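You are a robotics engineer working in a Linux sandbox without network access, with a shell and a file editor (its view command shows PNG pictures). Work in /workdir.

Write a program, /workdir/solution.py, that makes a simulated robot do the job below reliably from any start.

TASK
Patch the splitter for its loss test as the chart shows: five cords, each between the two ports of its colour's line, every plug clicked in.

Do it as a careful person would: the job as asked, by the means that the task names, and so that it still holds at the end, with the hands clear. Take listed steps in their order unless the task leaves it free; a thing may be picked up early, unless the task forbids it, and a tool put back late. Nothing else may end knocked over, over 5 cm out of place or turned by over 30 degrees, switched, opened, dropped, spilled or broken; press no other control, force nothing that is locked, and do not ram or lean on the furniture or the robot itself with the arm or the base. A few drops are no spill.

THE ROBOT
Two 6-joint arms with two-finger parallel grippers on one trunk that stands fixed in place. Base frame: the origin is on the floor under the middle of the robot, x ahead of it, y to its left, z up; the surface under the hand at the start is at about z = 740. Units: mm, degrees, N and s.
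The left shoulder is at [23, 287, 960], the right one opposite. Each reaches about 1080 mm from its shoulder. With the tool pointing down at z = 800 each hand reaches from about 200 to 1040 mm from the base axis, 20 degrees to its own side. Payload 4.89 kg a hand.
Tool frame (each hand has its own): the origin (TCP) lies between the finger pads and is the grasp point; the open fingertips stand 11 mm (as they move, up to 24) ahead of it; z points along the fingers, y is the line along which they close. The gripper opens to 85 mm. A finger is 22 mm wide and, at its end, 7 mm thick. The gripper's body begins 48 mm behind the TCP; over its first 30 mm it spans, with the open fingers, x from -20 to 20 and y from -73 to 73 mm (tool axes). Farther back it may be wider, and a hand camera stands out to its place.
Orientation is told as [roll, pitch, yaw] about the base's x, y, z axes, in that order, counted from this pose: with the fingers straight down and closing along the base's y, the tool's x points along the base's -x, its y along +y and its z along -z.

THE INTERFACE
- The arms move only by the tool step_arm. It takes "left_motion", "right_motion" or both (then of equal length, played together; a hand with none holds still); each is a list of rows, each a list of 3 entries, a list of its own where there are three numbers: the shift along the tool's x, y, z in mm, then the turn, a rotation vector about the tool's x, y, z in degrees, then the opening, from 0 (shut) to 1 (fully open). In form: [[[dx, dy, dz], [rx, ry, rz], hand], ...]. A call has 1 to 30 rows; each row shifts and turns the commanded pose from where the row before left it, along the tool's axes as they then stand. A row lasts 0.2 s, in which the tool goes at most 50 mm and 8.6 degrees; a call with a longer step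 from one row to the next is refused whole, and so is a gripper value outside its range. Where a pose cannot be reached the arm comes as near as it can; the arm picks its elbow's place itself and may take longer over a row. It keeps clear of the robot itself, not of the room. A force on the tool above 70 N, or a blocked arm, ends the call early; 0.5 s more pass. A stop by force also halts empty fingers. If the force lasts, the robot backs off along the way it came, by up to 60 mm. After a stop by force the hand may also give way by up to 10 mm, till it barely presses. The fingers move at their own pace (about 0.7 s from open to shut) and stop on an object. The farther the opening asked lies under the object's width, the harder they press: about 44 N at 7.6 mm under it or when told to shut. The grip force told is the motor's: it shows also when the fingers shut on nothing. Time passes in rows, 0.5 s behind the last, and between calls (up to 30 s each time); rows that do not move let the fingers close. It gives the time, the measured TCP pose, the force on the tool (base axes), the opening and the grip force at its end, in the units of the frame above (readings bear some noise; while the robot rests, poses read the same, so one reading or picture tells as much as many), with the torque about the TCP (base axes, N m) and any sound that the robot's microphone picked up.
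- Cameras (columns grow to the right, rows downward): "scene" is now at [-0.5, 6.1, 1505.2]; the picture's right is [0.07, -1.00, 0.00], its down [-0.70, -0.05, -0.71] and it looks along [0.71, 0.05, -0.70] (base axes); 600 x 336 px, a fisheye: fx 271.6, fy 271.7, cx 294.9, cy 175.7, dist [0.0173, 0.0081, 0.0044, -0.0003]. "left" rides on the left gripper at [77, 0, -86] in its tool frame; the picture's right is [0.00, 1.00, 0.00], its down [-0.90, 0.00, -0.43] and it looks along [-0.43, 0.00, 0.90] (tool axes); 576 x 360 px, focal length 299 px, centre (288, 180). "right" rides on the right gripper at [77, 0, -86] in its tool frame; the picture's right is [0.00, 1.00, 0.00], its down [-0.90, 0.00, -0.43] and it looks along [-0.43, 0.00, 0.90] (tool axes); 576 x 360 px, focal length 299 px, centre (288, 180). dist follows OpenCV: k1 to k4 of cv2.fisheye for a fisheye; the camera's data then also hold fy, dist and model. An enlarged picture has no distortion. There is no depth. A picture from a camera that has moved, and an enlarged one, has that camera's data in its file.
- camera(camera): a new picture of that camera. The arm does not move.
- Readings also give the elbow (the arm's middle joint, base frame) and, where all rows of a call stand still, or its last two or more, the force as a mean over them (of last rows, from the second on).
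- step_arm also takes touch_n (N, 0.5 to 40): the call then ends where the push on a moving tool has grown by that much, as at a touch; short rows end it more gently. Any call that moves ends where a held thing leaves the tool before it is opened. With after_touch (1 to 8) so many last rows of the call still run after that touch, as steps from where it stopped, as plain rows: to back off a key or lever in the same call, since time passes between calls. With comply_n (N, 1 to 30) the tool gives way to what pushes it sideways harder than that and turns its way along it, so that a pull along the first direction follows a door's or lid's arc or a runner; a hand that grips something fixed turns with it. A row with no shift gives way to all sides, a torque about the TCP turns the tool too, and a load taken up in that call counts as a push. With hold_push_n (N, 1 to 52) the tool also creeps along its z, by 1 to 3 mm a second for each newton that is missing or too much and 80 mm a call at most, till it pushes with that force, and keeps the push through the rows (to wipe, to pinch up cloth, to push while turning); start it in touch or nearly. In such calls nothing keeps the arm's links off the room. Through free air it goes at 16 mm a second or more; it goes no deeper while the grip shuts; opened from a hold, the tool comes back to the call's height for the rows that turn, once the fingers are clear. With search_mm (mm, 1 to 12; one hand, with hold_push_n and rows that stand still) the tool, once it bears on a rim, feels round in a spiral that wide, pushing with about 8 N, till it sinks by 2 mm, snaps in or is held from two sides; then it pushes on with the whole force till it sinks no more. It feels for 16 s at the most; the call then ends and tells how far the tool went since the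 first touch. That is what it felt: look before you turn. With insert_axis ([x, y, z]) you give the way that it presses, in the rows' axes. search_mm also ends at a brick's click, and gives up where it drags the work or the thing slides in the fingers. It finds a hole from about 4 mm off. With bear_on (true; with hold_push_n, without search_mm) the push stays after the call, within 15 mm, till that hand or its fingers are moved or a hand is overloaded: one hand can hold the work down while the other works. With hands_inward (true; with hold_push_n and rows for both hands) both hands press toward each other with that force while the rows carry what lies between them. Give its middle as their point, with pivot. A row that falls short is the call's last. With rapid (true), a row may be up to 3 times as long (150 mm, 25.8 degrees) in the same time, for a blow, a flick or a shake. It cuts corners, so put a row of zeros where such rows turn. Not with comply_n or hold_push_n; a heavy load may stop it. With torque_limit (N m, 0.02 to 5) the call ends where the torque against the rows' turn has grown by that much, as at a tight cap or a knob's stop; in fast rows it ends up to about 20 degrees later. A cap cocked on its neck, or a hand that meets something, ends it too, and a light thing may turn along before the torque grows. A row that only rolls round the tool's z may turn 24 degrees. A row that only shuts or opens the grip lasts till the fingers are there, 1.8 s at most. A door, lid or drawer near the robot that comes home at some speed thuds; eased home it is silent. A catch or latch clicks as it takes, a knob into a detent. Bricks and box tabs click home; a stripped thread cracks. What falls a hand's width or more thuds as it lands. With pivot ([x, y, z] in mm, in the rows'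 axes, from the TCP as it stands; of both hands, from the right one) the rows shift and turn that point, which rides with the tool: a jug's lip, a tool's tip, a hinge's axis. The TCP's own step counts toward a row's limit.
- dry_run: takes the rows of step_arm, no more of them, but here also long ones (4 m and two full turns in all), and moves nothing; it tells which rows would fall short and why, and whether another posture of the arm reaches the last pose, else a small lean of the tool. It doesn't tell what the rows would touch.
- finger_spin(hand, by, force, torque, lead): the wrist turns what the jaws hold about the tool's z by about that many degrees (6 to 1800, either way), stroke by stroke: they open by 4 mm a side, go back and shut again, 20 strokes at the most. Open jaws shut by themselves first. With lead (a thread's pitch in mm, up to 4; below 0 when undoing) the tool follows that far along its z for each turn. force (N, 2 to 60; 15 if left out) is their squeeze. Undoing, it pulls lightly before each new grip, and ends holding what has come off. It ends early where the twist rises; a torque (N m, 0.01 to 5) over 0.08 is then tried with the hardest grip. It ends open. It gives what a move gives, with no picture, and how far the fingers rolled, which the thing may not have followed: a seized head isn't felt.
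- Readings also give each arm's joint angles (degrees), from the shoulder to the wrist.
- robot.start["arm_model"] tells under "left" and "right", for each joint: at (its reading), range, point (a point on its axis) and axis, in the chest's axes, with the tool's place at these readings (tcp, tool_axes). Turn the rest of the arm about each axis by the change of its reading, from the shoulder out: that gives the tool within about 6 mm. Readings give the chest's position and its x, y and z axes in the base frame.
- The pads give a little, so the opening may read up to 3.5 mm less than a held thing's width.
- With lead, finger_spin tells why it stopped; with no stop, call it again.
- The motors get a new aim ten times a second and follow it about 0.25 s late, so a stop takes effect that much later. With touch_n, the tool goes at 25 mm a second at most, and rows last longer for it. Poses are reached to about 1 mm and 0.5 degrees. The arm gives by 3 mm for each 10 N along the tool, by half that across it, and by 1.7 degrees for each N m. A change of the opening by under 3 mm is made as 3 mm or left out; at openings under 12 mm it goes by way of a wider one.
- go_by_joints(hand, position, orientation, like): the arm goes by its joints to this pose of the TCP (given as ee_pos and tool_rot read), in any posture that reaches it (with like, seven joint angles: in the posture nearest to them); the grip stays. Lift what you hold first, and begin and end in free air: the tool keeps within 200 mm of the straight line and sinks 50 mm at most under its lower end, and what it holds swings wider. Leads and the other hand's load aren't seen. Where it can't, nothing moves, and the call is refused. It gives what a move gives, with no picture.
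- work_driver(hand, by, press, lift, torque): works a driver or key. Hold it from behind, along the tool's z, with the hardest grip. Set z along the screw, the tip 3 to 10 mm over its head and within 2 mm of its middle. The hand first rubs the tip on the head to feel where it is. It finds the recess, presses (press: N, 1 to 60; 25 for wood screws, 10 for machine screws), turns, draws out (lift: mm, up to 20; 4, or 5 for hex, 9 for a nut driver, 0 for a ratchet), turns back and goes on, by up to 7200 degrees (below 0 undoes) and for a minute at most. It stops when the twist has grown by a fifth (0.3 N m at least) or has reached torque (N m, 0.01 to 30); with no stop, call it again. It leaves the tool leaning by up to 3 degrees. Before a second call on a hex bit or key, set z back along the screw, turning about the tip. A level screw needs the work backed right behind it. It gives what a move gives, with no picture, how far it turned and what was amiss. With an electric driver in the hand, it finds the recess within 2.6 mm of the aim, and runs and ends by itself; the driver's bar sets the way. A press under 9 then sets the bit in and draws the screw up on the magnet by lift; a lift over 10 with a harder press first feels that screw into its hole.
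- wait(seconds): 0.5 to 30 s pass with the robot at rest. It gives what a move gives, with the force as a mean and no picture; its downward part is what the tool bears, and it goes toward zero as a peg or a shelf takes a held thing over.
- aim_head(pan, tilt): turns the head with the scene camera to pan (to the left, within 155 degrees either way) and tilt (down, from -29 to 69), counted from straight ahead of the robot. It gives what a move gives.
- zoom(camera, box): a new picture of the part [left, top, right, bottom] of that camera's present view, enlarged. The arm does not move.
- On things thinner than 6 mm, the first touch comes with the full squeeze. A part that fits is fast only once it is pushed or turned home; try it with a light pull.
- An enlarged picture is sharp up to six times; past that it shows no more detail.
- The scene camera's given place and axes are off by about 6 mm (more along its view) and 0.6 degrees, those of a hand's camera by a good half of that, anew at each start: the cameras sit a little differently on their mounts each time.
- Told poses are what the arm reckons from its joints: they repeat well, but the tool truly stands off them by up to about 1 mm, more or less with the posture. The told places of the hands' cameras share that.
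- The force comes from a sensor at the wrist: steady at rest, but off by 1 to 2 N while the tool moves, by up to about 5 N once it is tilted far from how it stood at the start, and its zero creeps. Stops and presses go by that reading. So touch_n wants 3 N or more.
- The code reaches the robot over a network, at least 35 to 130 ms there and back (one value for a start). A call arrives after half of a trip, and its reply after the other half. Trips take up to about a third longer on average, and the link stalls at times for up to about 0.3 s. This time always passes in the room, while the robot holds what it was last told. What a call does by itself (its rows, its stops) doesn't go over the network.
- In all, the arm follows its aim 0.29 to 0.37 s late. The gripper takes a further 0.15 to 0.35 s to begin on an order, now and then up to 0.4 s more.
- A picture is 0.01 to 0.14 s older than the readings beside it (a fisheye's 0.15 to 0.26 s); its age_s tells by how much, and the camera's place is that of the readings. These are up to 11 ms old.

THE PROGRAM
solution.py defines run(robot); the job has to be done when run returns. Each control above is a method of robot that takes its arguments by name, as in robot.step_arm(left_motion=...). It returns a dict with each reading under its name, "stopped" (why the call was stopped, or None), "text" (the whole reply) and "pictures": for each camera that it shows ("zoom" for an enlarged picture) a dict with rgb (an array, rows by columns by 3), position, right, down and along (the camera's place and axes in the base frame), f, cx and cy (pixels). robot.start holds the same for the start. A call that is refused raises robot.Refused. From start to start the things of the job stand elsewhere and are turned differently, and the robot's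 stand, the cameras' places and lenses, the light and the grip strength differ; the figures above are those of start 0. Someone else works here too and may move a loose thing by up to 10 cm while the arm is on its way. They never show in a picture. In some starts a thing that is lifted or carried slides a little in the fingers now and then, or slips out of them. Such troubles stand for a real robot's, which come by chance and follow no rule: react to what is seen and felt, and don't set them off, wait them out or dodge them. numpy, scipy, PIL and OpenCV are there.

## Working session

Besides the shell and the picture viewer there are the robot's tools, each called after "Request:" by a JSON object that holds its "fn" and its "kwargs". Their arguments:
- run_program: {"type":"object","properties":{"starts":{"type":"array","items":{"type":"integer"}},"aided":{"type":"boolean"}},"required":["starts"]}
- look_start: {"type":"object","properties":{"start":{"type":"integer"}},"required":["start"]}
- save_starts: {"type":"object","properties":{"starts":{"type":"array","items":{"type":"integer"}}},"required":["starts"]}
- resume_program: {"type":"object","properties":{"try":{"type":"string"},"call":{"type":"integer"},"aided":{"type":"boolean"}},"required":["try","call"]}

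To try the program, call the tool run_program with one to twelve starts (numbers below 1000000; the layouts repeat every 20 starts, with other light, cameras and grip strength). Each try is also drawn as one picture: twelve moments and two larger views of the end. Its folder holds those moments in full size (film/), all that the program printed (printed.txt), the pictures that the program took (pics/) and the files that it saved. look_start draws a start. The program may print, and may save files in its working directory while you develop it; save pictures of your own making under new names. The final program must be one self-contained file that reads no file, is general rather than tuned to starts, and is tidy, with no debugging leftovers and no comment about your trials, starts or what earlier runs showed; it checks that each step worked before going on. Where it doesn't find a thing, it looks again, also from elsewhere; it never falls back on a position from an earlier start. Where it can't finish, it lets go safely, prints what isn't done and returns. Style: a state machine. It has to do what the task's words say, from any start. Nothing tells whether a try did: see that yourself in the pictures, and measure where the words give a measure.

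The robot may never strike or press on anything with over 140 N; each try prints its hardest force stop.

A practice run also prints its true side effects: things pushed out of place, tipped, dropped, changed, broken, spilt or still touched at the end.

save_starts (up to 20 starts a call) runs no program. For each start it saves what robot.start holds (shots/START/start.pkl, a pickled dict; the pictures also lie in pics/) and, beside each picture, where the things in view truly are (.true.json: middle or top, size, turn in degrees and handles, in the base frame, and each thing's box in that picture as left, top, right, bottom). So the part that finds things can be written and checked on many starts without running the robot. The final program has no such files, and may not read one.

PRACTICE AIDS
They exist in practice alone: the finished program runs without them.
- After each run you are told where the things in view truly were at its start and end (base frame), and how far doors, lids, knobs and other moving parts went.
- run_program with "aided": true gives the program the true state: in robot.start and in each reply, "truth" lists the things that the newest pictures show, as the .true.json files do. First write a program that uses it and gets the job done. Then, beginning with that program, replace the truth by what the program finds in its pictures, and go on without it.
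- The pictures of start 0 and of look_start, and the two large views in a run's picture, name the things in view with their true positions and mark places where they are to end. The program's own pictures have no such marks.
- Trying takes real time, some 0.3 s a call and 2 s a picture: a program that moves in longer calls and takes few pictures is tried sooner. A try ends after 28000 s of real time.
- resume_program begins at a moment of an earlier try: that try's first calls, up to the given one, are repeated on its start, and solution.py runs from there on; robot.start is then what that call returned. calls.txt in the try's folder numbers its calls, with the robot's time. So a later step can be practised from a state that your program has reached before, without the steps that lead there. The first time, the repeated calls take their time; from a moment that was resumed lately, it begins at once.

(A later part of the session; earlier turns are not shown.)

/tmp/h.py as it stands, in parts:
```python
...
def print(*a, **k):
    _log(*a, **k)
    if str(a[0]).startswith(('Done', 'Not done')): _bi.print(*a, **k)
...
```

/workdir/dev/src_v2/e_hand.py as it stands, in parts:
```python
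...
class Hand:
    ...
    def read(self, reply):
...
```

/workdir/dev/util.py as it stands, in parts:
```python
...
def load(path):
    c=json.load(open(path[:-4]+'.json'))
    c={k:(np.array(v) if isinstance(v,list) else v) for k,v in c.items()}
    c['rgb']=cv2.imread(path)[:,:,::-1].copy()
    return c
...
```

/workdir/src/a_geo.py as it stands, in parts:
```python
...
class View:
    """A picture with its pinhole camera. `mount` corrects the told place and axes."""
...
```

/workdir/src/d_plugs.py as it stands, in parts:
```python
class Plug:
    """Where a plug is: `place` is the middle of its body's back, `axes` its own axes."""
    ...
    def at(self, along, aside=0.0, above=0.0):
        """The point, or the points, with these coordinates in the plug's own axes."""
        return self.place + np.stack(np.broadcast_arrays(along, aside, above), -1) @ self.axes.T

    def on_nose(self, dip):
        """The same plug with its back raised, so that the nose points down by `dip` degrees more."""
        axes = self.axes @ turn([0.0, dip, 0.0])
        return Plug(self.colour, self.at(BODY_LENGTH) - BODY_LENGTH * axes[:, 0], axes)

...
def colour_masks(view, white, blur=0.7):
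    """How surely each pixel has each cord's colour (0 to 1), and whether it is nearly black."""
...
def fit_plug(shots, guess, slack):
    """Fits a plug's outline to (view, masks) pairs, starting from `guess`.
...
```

```bash
cd /workdir && cat src/e_hand.py src/d_plugs.py
```

```text
class Setback(Exception):
    """A step did not work out; the job backs off and looks again."""


BAD_FIT = (ValueError, ArithmeticError, cv2.error)      # what a fit to a senseless picture may raise


class Hand:
    """One arm with its gripper and camera. Poses are a TCP place and (yaw, pitch, roll)."""

    def __init__(self, robot, side):
        self.robot, self.side = robot, side
        self.sign = 1.0 if side == "left" else -1.0
        self.grip = 1.0
        self.mount = np.zeros(6)
        self.white = None
        self.sightings = []
        self.ports = {}                 # port -> (mouth, yaw), as this hand measured it
        self.bench = None               # the bench's height, as this hand felt it
        self.popped = False             # whether a plug was heard to come out
        self.correction = np.zeros(3)   # from the told TCP to the one that goes with the camera's told place
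        self.pictures = 0
        self.posture = list(robot.start[side + "_joint angles"])
        model = robot.start["arm_model"][side]
        base, shoulder, _, elbow, wrist, cuff, flange = np.array(model["point"])
        hinge = np.array(model["axis"][1])
        self.base = base + robot.start["chest position"]
        self.offset = abs((cuff - base) @ hinge)
        self.span = norm(np.cross(elbow - shoulder, hinge)) + norm(np.cross(wrist - elbow, hinge))
        self.cuff_length = abs((flange - cuff) @ np.array(model["axis"][5]))
        self.tool_length = abs((np.array(model["tcp"]) - cuff) @ np.array(model["axis"][6]))
        self.read(robot.start)
        seat = View(robot.start["pictures"][side])
        self.camera_axes = self.axes.T @ seat.axes
        self.size, self.f = np.array(seat.rgb.shape[1::-1]), seat.f
        self.take_pose(seat)

    def read(self, reply):
        self.reply = reply
        self.place = np.array(reply[self.side + "_ee_pos"], float) + self.correction
        roll, pitch, yaw = reply[self.side + "_tool_rot"]
        azimuth = self.azimuth(self.place)
        self.angles = np.array([azimuth + wrap(yaw - azimuth), pitch, roll])        # as the wrist is turned
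        self.axes = tool_axes(*self.angles)
        self.force = np.array(reply[self.side + "_force"], float)
        self.opening = float(reply[self.side + "_opening"])

    def take_pose(self, view):
        """Takes the hand's pose from a picture's, so that what the picture shows fits it exactly."""
        self.axes = view.told_axes @ self.camera_axes.T
        place = view.told_position - self.axes @ CAMERA_PLACE
        self.pictures += 1
        self.correction += (place - self.place) / self.pictures
        self.place = place

    @property
    def holding(self):
        return self.grip == 0.0 and self.opening > 1.0

    @property
    def tips(self):
        """The height of the fingertips' lowest corner."""
        return self.place[2] + TIP_AHEAD * self.axes[2, 2] - FINGER_HALF * abs(self.axes[2, 0])

    def spare_reach(self, place, angles=(0.0, 0.0, 0.0)):
        """By how many mm the arm could stretch farther than this pose needs."""
        fingers = tool_axes(*angles)[:, 2]
        wrist = place - self.tool_length * fingers - self.base
        out = heading(self.azimuth(wrist + self.base))
        cuff = np.cross(fingers, np.cross(out, UP))
        cuff *= np.sign(cuff @ out) * self.cuff_length / norm(cuff)
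        return self.span - math.hypot((wrist - cuff) @ out, (wrist - cuff)[2])

    def within_reach(self, place):
        """`place`, drawn in toward the arm's base if need be."""
        inward = (self.base - place) * FLAT
        for _ in range(4):
            place = place + inward / norm(inward) * max(10.0 - self.spare_reach(place), 0.0)
        return place

    def azimuth(self, place):
        way = (place - self.base)[:2]
        return bearing(way) + self.sign * math.degrees(math.asin(min(1.0, self.offset / norm(way))))

    def nearest_yaw(self, place, yaw):
        """The yaw closest to `yaw` that the wrist can take at this place."""
        azimuth = self.azimuth(place)
        return azimuth + float(np.clip(wrap(yaw - azimuth), -171.0, 171.0))

    def send(self, rows, **options):
        """Plays rows; returns why they were stopped, if they were."""
        for first in range(0, len(rows), 30):
            self.read(self.robot.step_arm(**{self.side + "_motion": rows[first:first + 30]}, **options))
            self.popped = self.popped or "heard: pop" in self.reply["text"]
            if self.reply["stopped"]:
                break
        return self.reply["stopped"]

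    def rows_through(self, poses, stride, swing=7.0):
        place, angles, rows = self.place, self.angles, []
        for goal, goal_angles in poses:
            goal_angles = angles if goal_angles is None else np.array(goal_angles, float)
            count = max(1, math.ceil(norm(goal - place) / stride), math.ceil(norm(goal_angles - angles) / swing))
            for step in range(count):
                axes = tool_axes(*(angles + (goal_angles - angles) * step / count))
                after = tool_axes(*(angles + (goal_angles - angles) * (step + 1) / count))
                rows.append([((goal - place) / count @ axes).tolist(),
                             Rotation.from_matrix(axes.T @ after).as_rotvec(degrees=True).tolist(), self.grip])
            place, angles = goal, goal_angles
        return rows

    def follow(self, poses, stride=45.0, **options):
        """Goes through (place, angles) poses; nothing is meant to be in the way."""
        stopped = self.send(self.rows_through(poses, stride), **options)
        if stopped or norm(self.place - poses[-1][0]) > 8.0:
            raise Setback(f"the {self.side} hand did not get to {poses[-1][0].round()}: {stopped}")

    def go(self, place, angles=None, stride=45.0, **options):
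        self.follow([(place, angles)], stride, **options)

    def go_by_joints(self, place):
        """Goes to `place`, pointing down, in a posture like the one at the start."""
        self.read(self.robot.go_by_joints(hand=self.side, position=place.tolist(), orientation=[0.0, 0.0, 0.0],
                                          like=self.posture))

    def settle(self, place, angles):
        """Goes to a pose nearby and takes out what is left of the error."""
        for _ in range(3):
            if norm(self.place - place) < 0.5 and np.abs(self.angles - angles).max() < 0.8:
                break
            self.go(place, angles, 8.0)

    def shift(self, way, stride, **options):
        """Shifts the commanded pose, also while in touch with something."""
        return self.send(self.rows_through([(self.place + way, None)], stride), **options)

    def feel_down(self, bench):
        """Lowers the fingertips till they touch something, and returns its height."""
        self.shift((bench - 4.0 - self.tips) * UP, 2.0, touch_n=TOUCH)
        return self.tips

    def rise(self, place):
        """Goes up to `place`; where a cord holds the fingers back, it slips out from under it."""
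        for dodge, limit in ((-30.0, TUG), (60.0, TUG), (-30.0, TUG), (0.0, 2.0 * TUG)):
            if not self.shift(place - self.place, 15.0, touch_n=limit):
                return
            self.shift(-15.0 * UP, 6.0, touch_n=TUG)
            self.shift(dodge * heading(self.angles[0]), 10.0, touch_n=TUG)
        raise Setback(f"the {self.side} hand is held down")

    def set_opening(self, width):
        self.grip = min(width / FULL_OPENING, 1.0)
        self.shift(np.zeros(3), 1.0)

    def look(self, target, times):
        """A picture, enlarged round the point `target`."""
        axes = self.axes @ self.camera_axes
        local = (target - self.place - self.axes @ CAMERA_PLACE) @ axes - self.mount[:3]
        half = self.size / 2.0 / times
        middle = np.clip(local[:2] / local[2] * self.f + self.size / 2.0, half, self.size - half)
        box = [int(round(edge)) for edge in np.concatenate([middle - half, middle + half])]
        view = View(self.robot.zoom(camera=self.side, box=box)["pictures"]["zoom"], self.mount)
        self.take_pose(view)
        return view

    def facing(self, target, distance, angles):
        """The TCP place from which the camera looks straight at `target`."""
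        axes = tool_axes(*angles)
        return target - axes @ (CAMERA_PLACE + distance * self.camera_axes[:, 2])

    def in_tool(self, plug):
        return Plug(plug.colour, (plug.place - self.place) @ self.axes, self.axes.T @ plug.axes, plug.score)

    def in_room(self, held):
        return Plug(held.colour, self.place + self.axes @ held.place, self.axes @ held.axes, held.score)


class Plug:
    """Where a plug is: `place` is the middle of its body's back, `axes` its own axes."""

    def __init__(self, colour, place, axes, score=0.0):
        self.colour, self.place, self.axes, self.score = colour, np.array(place, float), axes, score

    def at(self, along, aside=0.0, above=0.0):
        """The point, or the points, with these coordinates in the plug's own axes."""
        return self.place + np.stack(np.broadcast_arrays(along, aside, above), -1) @ self.axes.T

    def on_nose(self, dip):
        """The same plug with its back raised, so that the nose points down by `dip` degrees more."""
        axes = self.axes @ turn([0.0, dip, 0.0])
        return Plug(self.colour, self.at(BODY_LENGTH) - BODY_LENGTH * axes[:, 0], axes)

    @property
    def yaw(self):
        return bearing(self.axes[:, 0])

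    @property
    def dip(self):
        """Degrees by which the nose points down."""
        return -math.degrees(math.asin(self.axes[2, 0]))


def colour_masks(view, white, blur=0.7):
    """How surely each pixel has each cord's colour (0 to 1), and whether it is nearly black."""
    tint = np.log((cv2.GaussianBlur(view.rgb, (0, 0), blur) + 6.0) / (white + 6.0)).astype(np.float32)
    red, green, blue = tint[..., 0], tint[..., 1], tint[..., 2]
    rust, gold = red - green, green - blue
    warm = ramp(rust - 0.12 * gold, 0.15, 0.1) * ramp(gold, 0.06, 0.1)
    bright = ramp(red + 0.5 * (red - blue), 0.2, 0.2)
    return {"blue": ramp(blue - red, 0.23, 0.16) * ramp(-gold, 0.04, 0.08),
            "green": ramp(-rust, 0.18, 0.14) * ramp(gold, 0.06, 0.08),
            "yellow": ramp(gold, 0.3, 0.2) * ramp(rust, -0.04, 0.08) * (1.0 - warm) * ramp(red, -1.0, 0.3),
            "orange": warm * bright,
            "brown": warm * (1.0 - bright),
            "black": ramp(-tint.max(2), 1.35, 0.3)}


def shades_of(colour):
    """The masks in which a colour shows: orange in the shade passes for brown, and the other way round."""
    return ("orange", "brown") if colour in ("orange", "brown") else (colour,)


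def boot_radius(along):
    return np.interp(along, *np.array(BOOT_RADII[::-1]).T)


def find_plugs(view, masks, bench, allowed):
    """Plugs that lie on the bench where `allowed(points)` holds, best first."""
    level = UP * (bench + BODY_HALF[1])
    per_mm = view.f / norm(view.on_plane(np.array(view.rgb.shape[1::-1]) / 2.0, level) - view.position)
    depth = cv2.distanceTransform((masks["blue"] > 0.5).astype(np.uint8), cv2.DIST_L2, 3)
    rows, columns = np.nonzero(depth > 2.3 * per_mm)
    seeds = view.on_plane(np.c_[columns, rows], level)
    seeds = seeds[np.unique((seeds[:, :2] / 1.5).round(), axis=0, return_index=True)[1]]
    seeds = seeds[allowed(seeds)][:3000]
    if not len(seeds):
        return []
    slant = (seeds - view.position) / (view.position[2] - level[2]) * [1.0, 1.0, 0.0]

    def share(mask, axes, along, aside, outward=None, height=0.0):
        points = seeds[:, None] + np.c_[along - BODY_LENGTH / 2, aside] @ axes[:, :2].T
        if outward is not None:
            normals = outward @ axes[:, :2].T
            points = points + np.abs(slant @ normals.T)[..., None] * normals * height
        return view.sample(mask, points).mean(1)

    body = np.mgrid[2:23:4, -3:4:3].reshape(2, -1)
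    boot = np.mgrid[-20:-2:3, -1:2:1].reshape(2, -1)
    sides = np.mgrid[2:23:4, -1:2:2].reshape(2, -1)
    necks = np.mgrid[-20:-5:3, -1:2:2].reshape(2, -1)
    scores = []
    yaws = np.arange(0.0, 360.0, 5.0)
    for yaw in yaws:
        axes = euler(0.0, 0.0, yaw)
        inside = share(masks["blue"], axes, *body)
        beside = share(masks["blue"], axes, sides[0], sides[1] * 6.8,
                       np.c_[0 * sides[1], sides[1]], BODY_HALF[1])
        ahead = share(masks["blue"], axes, np.full(3, BODY_LENGTH + 2.5), np.array([-3.0, 0.0, 3.0]),
                      np.tile([1.0, 0.0], (3, 1)), BODY_HALF[1])
        row = []
        for colour in COLOURS:
            filled = share(masks[colour], axes, boot[0], boot[1] * (boot_radius(boot[0]) - 1.5))
            spilt = share(np.maximum(masks[colour], masks["blue"]), axes, necks[0],
                          necks[1] * (boot_radius(necks[0]) + 2.0), np.c_[0 * necks[1], necks[1]], 1.5)
            row.append(inside * filled - 0.4 * beside - 0.25 * ahead - 0.4 * spilt)
        scores.append(row)
    scores = np.array(scores)
    best = scores.reshape(-1, len(seeds)).max(0)
    plugs = []
    for seed in np.argsort(-best):
        if best[seed] < 0.4:
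            break
        yaw, colour = np.unravel_index(scores[:, :, seed].argmax(), scores.shape[:2])
        axes = euler(0.0, 0.0, yaws[yaw])
        plug = Plug(COLOURS[colour], seeds[seed] - axes[:, 0] * BODY_LENGTH / 2, axes, best[seed])
        if not any(overlaps(plug, other) for other in plugs):
            plugs.append(plug)
    return plugs


def overlaps(plug, other):
    """Whether the middle of one plug's body falls within the other plug."""
    along, aside, _ = (plug.at(BODY_LENGTH / 2) - other.place) @ other.axes
    return -BOOT_LENGTH < along < BODY_LENGTH + 3.0 and abs(aside) < 6.5


def block(back, front, half):
    return np.array([[x, y * half[0], z * half[1]] for x in (back, front) for y in (-1, 1) for z in (-1, 1)])


def rings(radii):
    angles = np.arange(12) * math.pi / 6
    return np.vstack([np.c_[np.full(12, x), r * np.cos(angles), r * np.sin(angles)] for x, r in radii])


BLUE_PARTS = (block(0.0, BODY_LENGTH - NOSE_LENGTH, BODY_HALF),
              block(BODY_LENGTH - NOSE_LENGTH, BODY_LENGTH, NOSE_HALF))
BOOT_PARTS = (rings(BOOT_RADII), rings(((-BOOT_LENGTH, CORD_RADIUS), (-BOOT_LENGTH - 9.0, CORD_RADIUS))))
TAIL_ROOM = rings(((0.0, 5.5), (-BOOT_LENGTH, 4.5), (-BOOT_LENGTH - 26.0, 9.0)))    # holds its boot and cord


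def outline_distance(view, parts, plug, pixels):
    """How far pixels lie outside the outline of convex parts of a plug, in mm."""
    distances = []
    for part in parts:
        shown = view.project(plug.place + part @ plug.axes.T)
        hull = shown[cv2.convexHull(shown.astype(np.float32), returnPoints=False).ravel()]
        edges = np.roll(hull, -1, 0) - hull
        normals = np.c_[edges[:, 1], -edges[:, 0]] / (np.linalg.norm(edges, axis=1)[:, None] + 1e-9)
        distances.append((pixels @ normals.T - (hull * normals).sum(1)).max(1))
    return np.min(distances, 0) * view.local(plug.place)[2] / view.f


def fit_plug(shots, guess, slack):
    """Fits a plug's outline to (view, masks) pairs, starting from `guess`.

    `slack` tells how far the plug may be from the guess: mm along the base's axes, then
    degrees about its own. The result's score is the share of the outline that agrees.
    """
    def posed(x):
        return Plug(guess.colour, guess.place + x[:3], guess.axes @ turn(x[3:6]))

    def gather(view, masks, plug, band):
        shown = view.project(plug.place + np.vstack(BLUE_PARTS + BOOT_PARTS[:1]) @ plug.axes.T)
        per_mm = view.f / view.local(plug.place)[2]
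        low = np.clip(shown.min(0) - band * per_mm, 0, view.rgb.shape[1::-1]).astype(int)
        high = np.clip(shown.max(0) + band * per_mm, 0, view.rgb.shape[1::-1]).astype(int)
        step = max(1, round(per_mm * band / 7.0))
        pixels = np.mgrid[low[0]:high[0]:step, low[1]:high[1]:step].reshape(2, -1).T
        near = np.minimum(np.abs(outline_distance(view, BLUE_PARTS, plug, pixels)),
                          np.abs(outline_distance(view, BOOT_PARTS[:1], plug, pixels))) < band
        pixels = pixels[near]
        seen = {name: mask[pixels[:, 1], pixels[:, 0]] for name, mask in masks.items()}
        own = sum(seen[colour] for colour in shades_of(guess.colour))
        others = sum(seen[colour] for colour in COLOURS) - own - seen["blue"] * (guess.colour != "blue")
        hidden = np.maximum(others, seen["black"] * (1.0 - seen["blue"]))
        return view, pixels, seen["blue"], own, np.clip(1.0 - hidden, 0.0, 1.0)

    def misfit(x, samples, softness):
        plug = posed(x)
        parts = []
        for view, pixels, blue, own, weight in samples:
            body = ramp(x[6] - outline_distance(view, BLUE_PARTS, plug, pixels), 0.0, softness)
            boot = ramp(x[6] - outline_distance(view, BOOT_PARTS, plug, pixels), 0.0, softness)
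            if guess.colour == "blue":
                parts.append((np.maximum(body, boot) - blue) * weight)
                continue
            if (view.position - plug.place) @ plug.axes[:, 0] < 0.0:
                body = body * (1.0 - boot)
            else:
                boot = boot * (1.0 - body)
            parts += [(body - blue) * weight, (boot - own) * weight]
        return np.concatenate(parts)

    x = np.zeros(7)
    for band, softness in ((5.0, 4.0), (2.5, 1.6), (1.3, 0.6)):
        samples = [gather(view, masks, posed(x), band) for view, masks in shots]
        count = sum(len(sample[1]) for sample in samples)
        if count < 50:
            return posed(x)
        spread = np.append(slack, 0.2)
        x = least_squares(lambda x: np.concatenate([misfit(x, samples, softness) * math.sqrt(2000.0 / count),
                                                    x / spread]),
                          x, x_scale=[1, 1, 1, 5, 3, 2, 0.3], max_nfev=15).x
    plug = posed(x)
    wrong = (np.abs(misfit(x, samples, 0.6)) > 0.6).sum()
    plug.score = 1.0 - 2.0 * wrong / max(sum(sample[4].sum() for sample in samples), 1.0)
    return plug


def rear_edge(view, plug, first, last):
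    """Where in a stretch along a plug the blue of its top face sets in most sharply, and how sharply."""
    along = np.arange(first - 4.0, last + 4.0, 0.04)
    strip = view.sample(view.rgb[..., 2], plug.at(along[:, None], np.linspace(-2.8, 2.8, 41), BODY_HALF[1]))
    rise = 15.0 * ndimage.gaussian_filter1d(np.sqrt(strip.mean(1)), 6.0, order=1)
    rise -= ndimage.median_filter(rise, 101)        # takes out the soft edges of shadows
    best = np.argmax(rise * (along > first) * (along < last))
    return along[best], rise[best]


def find_top_face(view, guess, white):
    """Pixels on the rear and the nose edge of a held plug's top face, and on its nose's sides; or None."""
    tint = ((view.rgb / white) ** 2 @ [-1.0, 0.0, 1.0]).astype(np.float32)
    along, aside = np.arange(8.0, 38.0, 0.04), np.arange(-7.0, 7.0, 0.02)
    profile = view.sample(tint, guess.at(along[:, None], np.linspace(-2.8, 2.8, 41), BODY_HALF[1])).mean(1)
    fall = -15.0 * ndimage.gaussian_filter1d(profile, 6.0, order=1)
    ends = (fall == ndimage.maximum_filter1d(fall, 49)) & (fall > max(0.3 * fall.max(), 0.04))
    if not ends.any():
        return None
    nose = along[ends][0]
    section = view.sample(tint, guess.at(nose - np.linspace(1.0, 4.5, 36)[:, None], aside, BODY_HALF[1])).mean(0)
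    slope = ndimage.gaussian_filter1d(section, 8.0, order=1)
    right, left = aside[np.argmax(slope * (aside < -2.0))], aside[np.argmin(slope * (aside > 2.0))]
    rear, sharpness = rear_edge(view, guess, nose - 29.0, nose - 15.0)
    if sharpness < 0.6:                 # shade hides it
        rear = nose - TOP_FACE[0]
    middle = (right + left) / 2.0
    return view.project(guess.at([rear, nose, nose, nose], [middle, middle, right, left], BODY_HALF[1]))


def fit_held(view, guess, face, bias=None):
    """Shifts `guess` and tilts it about its nose till its top face shows at the pixels `face`.

    The face's place, length, width and middle are compared. Without `bias` the plug is still at the
    height at which it lay; with it, it may have slid about as far as its edges seem to have.
    Returns the plug and what is left over of the four measures: the bias for later pictures.
    """
    def posed(x):
        axes = guess.axes @ turn([0.0, x[3], 0.0])
        nose = guess.at(BODY_LENGTH) + euler(0.0, 0.0, guess.yaw) @ x[:3]
        return Plug(guess.colour, nose - BODY_LENGTH * axes[:, 0], axes)

    def measures(pixels):
        return np.array([pixels[1, 1], pixels[1, 1] - pixels[0, 1], pixels[2, 0] - pixels[3, 0],
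                         pixels[2:, 0].mean()]) * view.local(guess.place)[2] / view.f

    def misfit(x):
        edges = posed(x).at(TOP_FACE[0] * np.array([0.0, 1.0, 1.0, 1.0]),
                            TOP_FACE[1] * np.array([0.0, 0.0, -1.0, 1.0]), BODY_HALF[1])
        return measures(face) - measures(view.project(edges))

    if bias is None:
        bias, slack, noise = 0.0, (3.0, 2.0, 0.2, 1.5), (0.06, 0.35, 0.3, 0.05)
    else:
        slid = max(*(np.abs(misfit(np.zeros(4)) - bias)[:2] - (0.1, 0.6)), 0.0)
        slack, noise = np.array([0.2, 0.5, 0.2, 1.0]) + slid * np.array([1.5, 0.0, 1.5, 6.0]), (0.06, 0.3, 0.08, 0.05)
    x = least_squares(lambda x: np.concatenate([(misfit(x) - bias) / noise, x / slack]), np.zeros(4)).x
    return posed(x), misfit(x)


def standing_out(view, home):
    """By how many mm the back of a plug in a port stands out from `home`."""
    return -rear_edge(view, home, -14.0, 3.0)[0]


def shows_plug(view, masks, plug):
    """Whether a blue body and a boot of the plug's colour are seen where they should be."""
    across = np.array([-1.5, 0.0, 1.5])
    body = plug.at(np.arange(2.0, 12.0)[:, None], across, BODY_HALF[1])
    boot = plug.at(np.arange(-20.0, -2.0)[:, None], across, 1.5)
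    return (view.sample(masks["blue"], body).mean() > 0.5
            and view.sample(sum(masks[colour] for colour in shades_of(plug.colour)), boot).mean() > 0.35)


def trace_cord(shots, plug):
    """Follows a plug's cord through two views; returns (point, yaw toward the plug) every 6 mm."""
    own = [(view, sum(masks[colour] for colour in shades_of(plug.colour))) for view, masks in shots]
    bends, slopes = (grid.ravel() for grid in np.meshgrid(np.arange(-36.0, 37.0, 3.0), np.arange(-9, 10) / 10.0))
    point, yaw, course = plug.at(-BOOT_LENGTH), plug.yaw, []
    for _ in range(int(CORD_LENGTH / 12.0)):
        ways = np.array([slope * UP - heading(yaw + bend) for bend, slope in zip(bends, slopes)])
        points = point + ways[:, None] * np.arange(2.0, 15.0, 2.0)[:, None]
        shown = np.min([view.sample(mask, points) for view, mask in own], 0).mean(1)
        best = np.argmax(shown - 0.003 * np.abs(bends) - 0.1 * np.abs(slopes))
        if shown[best] < 0.3:
            break
        point, yaw = point + 6.0 * ways[best], yaw + bends[best]
        course.append((point, yaw))
    return course


def cords_across(shots, plug, along):
    """For places along a plug's line: whether other cords lie or hang over or close beside it."""
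    places, aside, height = np.meshgrid(along, np.arange(-9.0, 9.1), np.arange(-2.0, 48.0, 3.0), indexing="ij")
    points = (plug.at(places, aside) + height[..., None] * UP).reshape(len(along), -1, 3)
    seen = []
    for view, masks in shots:
        pixels = view.project(points).reshape(-1, 2)
        body = outline_distance(view, BLUE_PARTS, plug, pixels).reshape(points.shape[:2]) < 1.5
        boot = outline_distance(view, (TAIL_ROOM,), plug, pixels).reshape(points.shape[:2]) < 0.0
        hidden = view.sample(masks["black"], points, 1.0) * ~(body | boot)
        kin = {plug.colour} | ({"orange", "brown"} if plug.colour in ("orange", "brown", "yellow") else set())
        seen.append([np.maximum(view.sample(masks[colour], points), hidden)
                     * ~((body | boot) & (colour in kin or colour == "blue")) for colour in COLOURS])
    return (np.min(seen, 0).max(0) > 0.6).sum(1) >= 3


def plug_corners(plug):
    """Points along the upper edges of a plug."""
    along = np.arange(-BOOT_LENGTH, BODY_LENGTH + 1.0, 4.0)[:, None]
    radius = np.where(along < 0.0, boot_radius(along), BODY_HALF[0])
    return plug.at(along, radius * [-1.0, 0.0, 1.0], np.minimum(radius, BODY_HALF[1])).reshape(-1, 3)


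def fouls(tips, yaw, points, margin):
    """Whether a gripper that comes down to `tips`, pointing down, meets any of the points."""
    along, aside, height = ((np.reshape(points, (-1, 3)) - tips) @ euler(0.0, 0.0, yaw)).T
    heights, lengths, widths = GRIPPER_OUTLINE.T
    return bool(np.any((height > 0.0) & (np.abs(along) < np.interp(height, heights, lengths) + margin)
                       & (np.abs(aside) < np.interp(height, heights, widths) + margin)))
```

```bash
cd /workdir && cat runs/035_start154/log.txt | cut -c1-200 | head -80; cat dev/pic.py; grep -c . runs/031_start154/calls.txt; ls runs/022_start53 runs/030_start134 runs/021_start67 | tr '\n' ' '
```

```text
--- call 274 t None
>>> green 3 right carry a 222 r 273 min 0.87
  fit [603.5, -20.0, 754.3] y -36 dip 75 s 0.41 T [606.0, -23.0, 765.0] y101 t1 [740.0, 789.0] way 0.0 0.0
Setback: the green plug is not where it was seen
--- call 283 t 686.5
>>> green 3 right carry a 222 r 273 min 0.88
  fit [605.1, -21.6, 764.4] y 3 dip 89 s 0.95 T [606.0, -23.0, 765.0] y101 t1 [740.0, 789.0] way -15.0 -15.0
   ! 294 stopped in row 3 (right hand): the force on the tool changed by as much as was asked; the commanded pose now lies on the row's line, as far along as t
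  grasp 294 tips 48.6 op 15.3 None
Setback: the right hand did not get to [605. -22. 777.]: stopped in row 3 (right hand): the force on the tool changed by as much as was asked; the commanded pose now lies on the row's line, as far alo
--- call 295 t 712.1
>>> green 3 right carry a 229 r 263 min 0.83
  fit [607.9, -11.8, 751.0] y -179 dip 41 s 0.45 T [602.0, -15.0, 765.0] y99 t5 [740.0, 789.0] way -15.0 -15.0
Setback: the green plug is not where it was seen
--- call 306 t 735.1
SEARCH [] 9
>>> orange B left lay_out a 94 r -6 min 1.0
  fit [752.6, 255.1, 744.6] y 8 dip 0 s 0.95 T [751.0, 256.0, 744.0] y8 t90 [740.0, 748.0] way 0.5 0.5
  grasp 332 tips 0.7 op 9.2 lay_aside
  lane 332 r -55 -> 325
  laid 342 [600.0, -76.0, 767.0]
--- call 342 t 833.7
SEARCH [] 9
>>> orange B right lay_out a 244 r 327 min 0.97
  fit [598.8, -76.4, 744.3] y -88 dip 5 s 0.96 T [599.0, -76.0, 746.0] y-88 t84 [739.0, 753.0] way 0.5 0.5
  held 369 True [1.1, -0.2, 19.5] p -4.7 T [1.4, -0.1, 18.2] t84
  grasp 369 tips 1.2 op 9.2 lay_out
  lane 369 r 174 -> 414
  held 376 True [1.0, -0.3, 18.9] p -6.7 T [2.6, -1.0, 17.8] t84
  press 388 True 1.3/-2 1.2/2 1.7/8 2.9/11 3.8/16 6.2/15 7.7/15* 8.7/18 8.7/25 8.7/3 off [-0.3, 0.5] F [-4.0, -1.0, 0.0]
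The orange plug has clicked into B.
--- call 390 t 946.9
>>> green 3 right carry a 227 r 265 min 0.79
  fit [608.0, -12.1, 749.6] y 179 dip 39 s 0.45 T [602.0, -15.0, 765.0] y98 t5 [740.0, 789.0] way 0.5 0.5
Setback: the green plug is not where it was seen
--- call 401 t 969.1
SEARCH [] 9
>>> orange 2 left carry a 251 r 207 min 1.0
  fit [593.0, 40.9, 744.6] y 90 dip 0 s 0.94 T [593.0, 40.0, 744.0] y90 t90 [740.0, 748.0] way 9.5 0.5
  held 426 True [-0.1, 0.4, 23.8] p -0.1 T [1.2, 0.4, 24.3] t90
  grasp 426 tips 3.0 op 9.2 carry
  held 429 True [-0.1, 0.5, 23.8] p -0.2 T [2.3, 1.4, 23.8] t89
  press 442 True 1.7/-0 1.8/6 2.2/9 3.3/12 4.2/17 4.7/20 8.1/15* 9.2/18 9.3/24 9.3/2 off [0.1, -0.1] F [-2.0, -2.0, -1.0]
The orange plug has clicked into 2.
--- call 444 t 1041.0
>>> green 3 right carry a 211 r 262 min 0.98
  fit [627.5, -11.5, 745.6] y -170 dip 0 s 0.9 T [630.0, -13.0, 748.0] y-6 t91 [742.0, 753.0] way 3.5 0.5
  grasp 460 tips 1.1 op 8.5 move_aside
  laid 466 [771.0, 72.0, 769.0]
--- call 466 t 1091.5
>>> green 3 left carry a 72 r 183 min 0.98
  fit [769.8, 66.8, 746.0] y 131 dip 4 s 0.9 T [771.0, 67.0, 746.0] y-24 t86 [739.0, 753.0] way 0.5 0.5
  grasp 484 tips 0.9 op 8.5 roll_over
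  ROLL 484
  rolled 491 look [602.0, -49.0, 914.0]
--- call 491 t 1160.3
>>> green 3 right carry a 245 r 283 min 0.94
  fit [596.2, -30.4, 742.4] y -177 dip 0 s 0.91 T [599.0, -31.0, 746.0] y2 t90 [740.0, 752.0] way 0.5 0.5
  grasp 507 tips 3.3 op 12.2 move_aside
  laid 513 [770.0, 72.0, 767.0]
--- call 513 t 1208.0
>>> green 3 left carry a 70 r 184 min 0.98
  fit [772.1, 66.1, 747.6] y 126 dip 0 s 0.89 T [772.0, 67.0, 746.0] y-54 t90 [740.0, 752.0] way -15.0 -15.0
  grasp 531 tips 1.1 op 7.1 move_aside
  laid 537 [611.0, -60.0, 773.0]
--- call 537 t 1263.6
>>> green 3 right carry a 233 r 292 min 0.98
  fit [608.4, -39.0, 742.4] y 125 dip 0 s 0.9 T [610.0, -42.0, 746.0] y-56 t90 [740.0, 752.0] way -15.0 -15.0
  grasp 553 tips 3.1 op 6.8 move_aside
  laid 559 [777.0, 60.0, 772.0]
--- call 559 t 1316.3
>>> green 3 left carry a 74 r 188 min 0.95
  fit [768.7, 61.2, 747.3] y 118 dip 0 s 0.91 T [769.0, 62.0, 746.0] y-62 t90 [740.0, 752.0] way 0.5 0.5
  grasp 575 tips 0.8 op 8.2 roll_over
  ROLL 575
  rolled 582 look [603.0, -49.0, 914.0]
--- call 582 t 1382.7
>>> green 3 right carry a 232 r 266 min 0.95
  fit [610.1, -15.2, 745.0] y 147 dip 0 s 0.89 T [611.0, -17.0, 746.0] y-33 t90 [740.0, 752.0] way 0.5 0.5
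  grasp 596 tips 3.7 op 8.5 roll_over
"""pic.py run call [call...] -> paths of the pictures taken in those calls (or the last before)."""
import sys, glob, os
def pics(run):
    calls=[int(l.split()[0]) for l in open(f'{run}/calls.txt') if l.split()[0].isdigit() and l.split()[3].rstrip(':,') in ('zoom','camera')]
    files=sorted((f for f in glob.glob(f'{run}/pics/*.png') if not os.path.basename(f).startswith('000')), key=lambda f:int(os.path.basename(f).split('_')[0]))
    assert len(calls)==len(files),(len(calls),len(files))
    return dict(zip(calls,files))
def at(run,call):
    p=pics(run); return p[max(c for c in p if c<=call)]
if __name__=='__main__':
    print(' '.join(at(sys.argv[1],int(c)) for c in sys.argv[2:]))
763
runs/021_start67: calls.txt film film.png fits.pkl log.txt pics printed.txt solution.py start.pkl state_0244.pkl state_0278.pkl state_0313.pkl state_0363.pkl state_0414.pkl state_0450.pkl state_0489.pkl state_0512.pkl state_0545.pkl state_0582.pkl state_0614.pkl  runs/022_start53: calls.txt film film.png fits.pkl log.txt pics printed.txt solution.py start.pkl state_0057.pkl state_0078.pkl state_0102.pkl state_0131.pkl state_0201.pkl state_0239.pkl state_0276.pkl state_0316.pkl state_0349.pkl state_0376.pkl state_0419.pkl state_0455.pkl state_0495.pkl state_0532.pkl state_0569.pkl state_0615.pkl state_0664.pkl state_0689.pkl state_0714.pkl state_0740.pkl state_0764.pkl state_0783.pkl state_0811.pkl state_0834.pkl state_0856.pkl state_0880.pkl state_0904.pkl state_0925.pkl  runs/030_start134: calls.txt film film.png fits.pkl log.txt pics printed.txt solution.py start.pkl state_0057.pkl state_0078.pkl state_0104.pkl state_0146.pkl state_0170.pkl state_0191.pkl state_0229.pkl state_0268.pkl state_0304.pkl state_0330.pkl state_0372.pkl state_0394.pkl state_0431.pkl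 state_0490.pkl state_0525.pkl state_0565.pkl state_0599.pkl 
```

View /workdir/runs/031_start154/film.png

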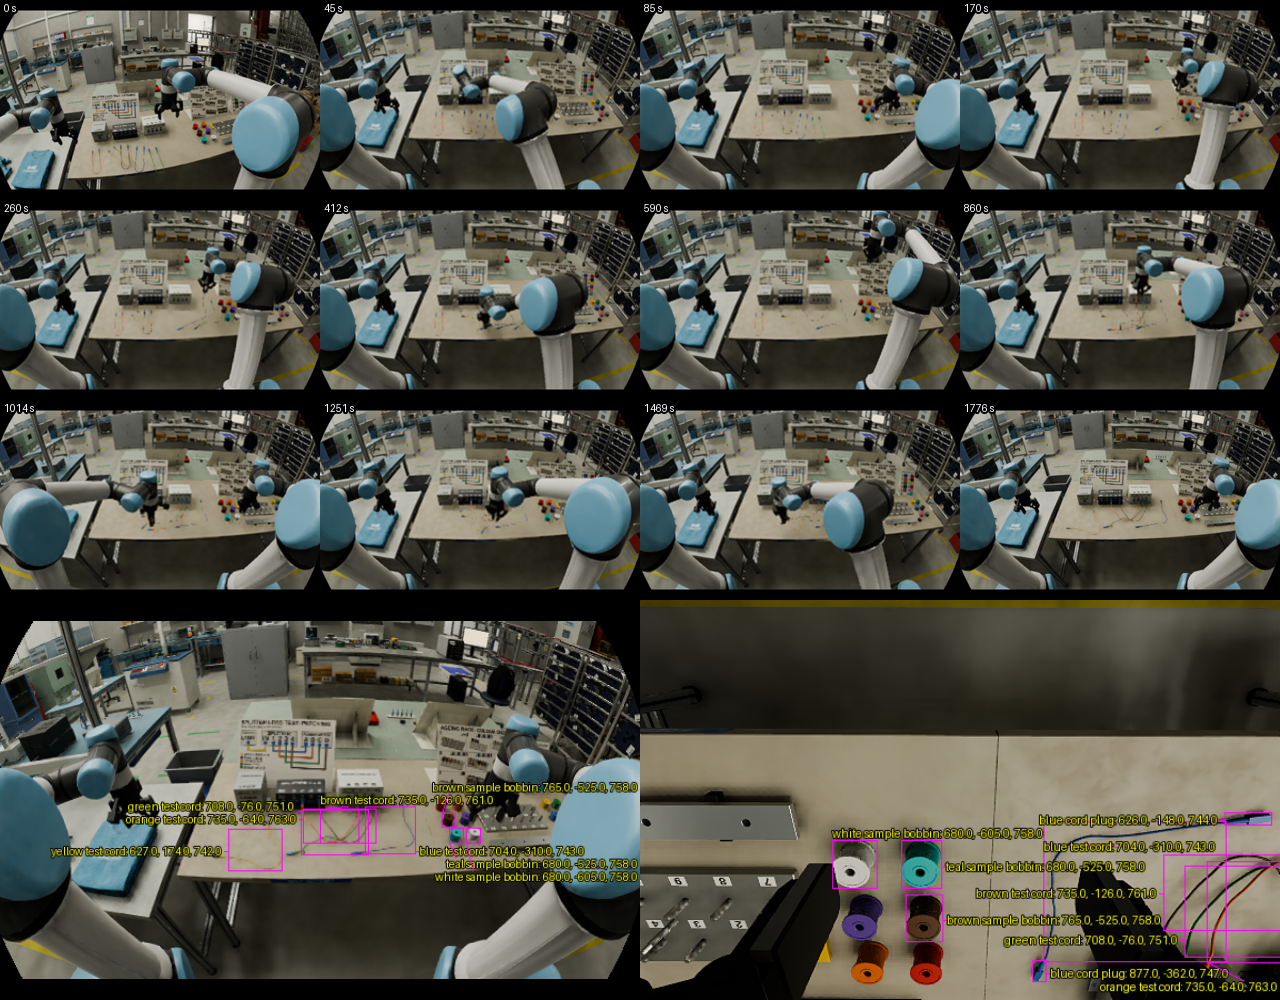

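```bash
cd /workdir && cat > /tmp/nose.py <<'F'
import pickle, sys, numpy as np
src=''.join(open(f'/workdir/src/{n}').read() for n in ('a_geo.py','b_survey.py','c_ports.py','d_plugs.py'))
exec(src)
fits=pickle.load(open('/workdir/runs/035_start154/fits.pkl','rb'))
seen=set()
for f in fits:
    if f['n'] in seen: continue
    seen.add(f['n'])
    if f['n']>500: break
    shots=[]
    for rgb,fo,c,p,a in f['views']:
        v=View.__new__(View); v.rgb=rgb.astype(np.float32); v.f=fo; v.centre=c; v.position=p; v.axes=a
        shots.append((v,colour_masks(v,f['white'])))
    g=Plug(*f['guess'])
    out=[]
    for dip in (0,40,80):
        p=fit_plug(shots,g.on_nose(dip),(5,5,5,10,15,10))
        out.append(f"{dip}: s{p.score:.2f} dip{p.dip:.0f} nose{p.at(24.0).round()}")
    print(f['n'],g.colour,g.at(24.0).round(),round(g.yaw),f['truth'] and (f['truth']['centre'],f['truth']['tilt']),' | '.join(out))
F
python3 /tmp/nose.py; python3 dev/m.py /tmp/o.png 2 0.8 $(python3 dev/pic.py runs/035_start154 281 283 304 306 2>/dev/null) 2>&1 | tail -2; head -5 runs/035_start154/calls.txt; ls runs/035_start154/pics | head -20
```

```text
282 green [617. -31. 743.] -40 ([606.0, -23.0, 765.0], 1) 0: s0.23 dip54 nose[613. -26. 730.] | 40: s0.72 dip85 nose[607. -23. 737.] | 80: s0.94 dip89 nose[606. -22. 740.]
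292 green [617. -31. 743.] -40 ([606.0, -23.0, 765.0], 1) 0: s0.26 dip52 nose[613. -26. 730.] | 40: s0.95 dip89 nose[606. -22. 740.] | 80: s0.95 dip89 nose[606. -22. 740.]
305 green [594. -11. 743.] 175 ([602.0, -15.0, 765.0], 5) 0: s0.43 dip6 nose[587. -10. 738.] | 40: s0.43 dip42 nose[591. -12. 736.] | 80: s0.77 dip85 nose[601. -12. 740.]
324 orange [775. 257. 743.] 5 ([751.0, 256.0, 744.0], 90) 0: s0.94 dip-2 nose[775. 258. 744.] | 40: s0.94 dip-1 nose[775. 258. 744.] | 80: s0.50 dip83 nose[767. 258. 734.]
362 orange [ 599. -101.  743.] -90 ([599.0, -76.0, 746.0], 84) 0: s0.95 dip5 nose[600. -98. 743.] | 40: s0.93 dip5 nose[599. -98. 743.] | 80: s0.54 dip83 nose[599. -90. 731.]
400 green [596. -12. 743.] 175 ([602.0, -15.0, 765.0], 5) 0: s0.44 dip8 nose[587. -10. 737.] | 40: s0.42 dip39 nose[591. -12. 735.] | 80: s0.78 dip85 nose[602. -12. 741.]
419 orange [593.  64. 743.] 90 ([593.0, 40.0, 744.0], 90) 0: s0.94 dip-1 nose[593.  62. 746.] | 40: s0.95 dip-0 nose[593.  62. 746.] | 80: s0.49 dip84 nose[593.  56. 734.]
454 green [605. -12. 743.] -175 ([630.0, -13.0, 748.0], 91) 0: s0.90 dip-2 nose[606. -15. 747.] | 40: s0.90 dip-2 nose[606. -15. 747.] | 80: s0.53 dip78 nose[619. -15. 740.]
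476 green [755.  87. 743.] 130 ([771.0, 67.0, 746.0], 86) 0: s0.92 dip4 nose[756.  83. 746.] | 40: s0.91 dip4 nose[756.  83. 746.] | 80: s0.52 dip80 nose[760.  76. 734.]
499 green [573. -32. 743.] -175 ([599.0, -31.0, 746.0], 90) 0: s0.90 dip-0 nose[575. -31. 744.] | 40: s0.91 dip-0 nose[575. -31. 744.] | 80: s0.50 dip69 nose[589. -32. 736.]
    H=max(i.shape[0] for i in ims);W=max(i.shape[1] for i in ims)
ValueError: max() iterable argument is empty
1 1.5 s step_arm
2 3.7 s step_arm
3 5.0 s aim_head
4 5.2 s camera
5 5.3 s zoom
319_scene.json
319_scene.png
320_zoom.json
320_zoom.png
321_zoom.json
321_zoom.png
322_zoom.json
322_zoom.png
324_zoom.json
324_zoom.png
327_zoom.json
327_zoom.png
330_zoom.json
330_zoom.png
331_zoom.json
331_zoom.png
332_zoom.json
332_zoom.png
334_zoom.json
334_zoom.png
```

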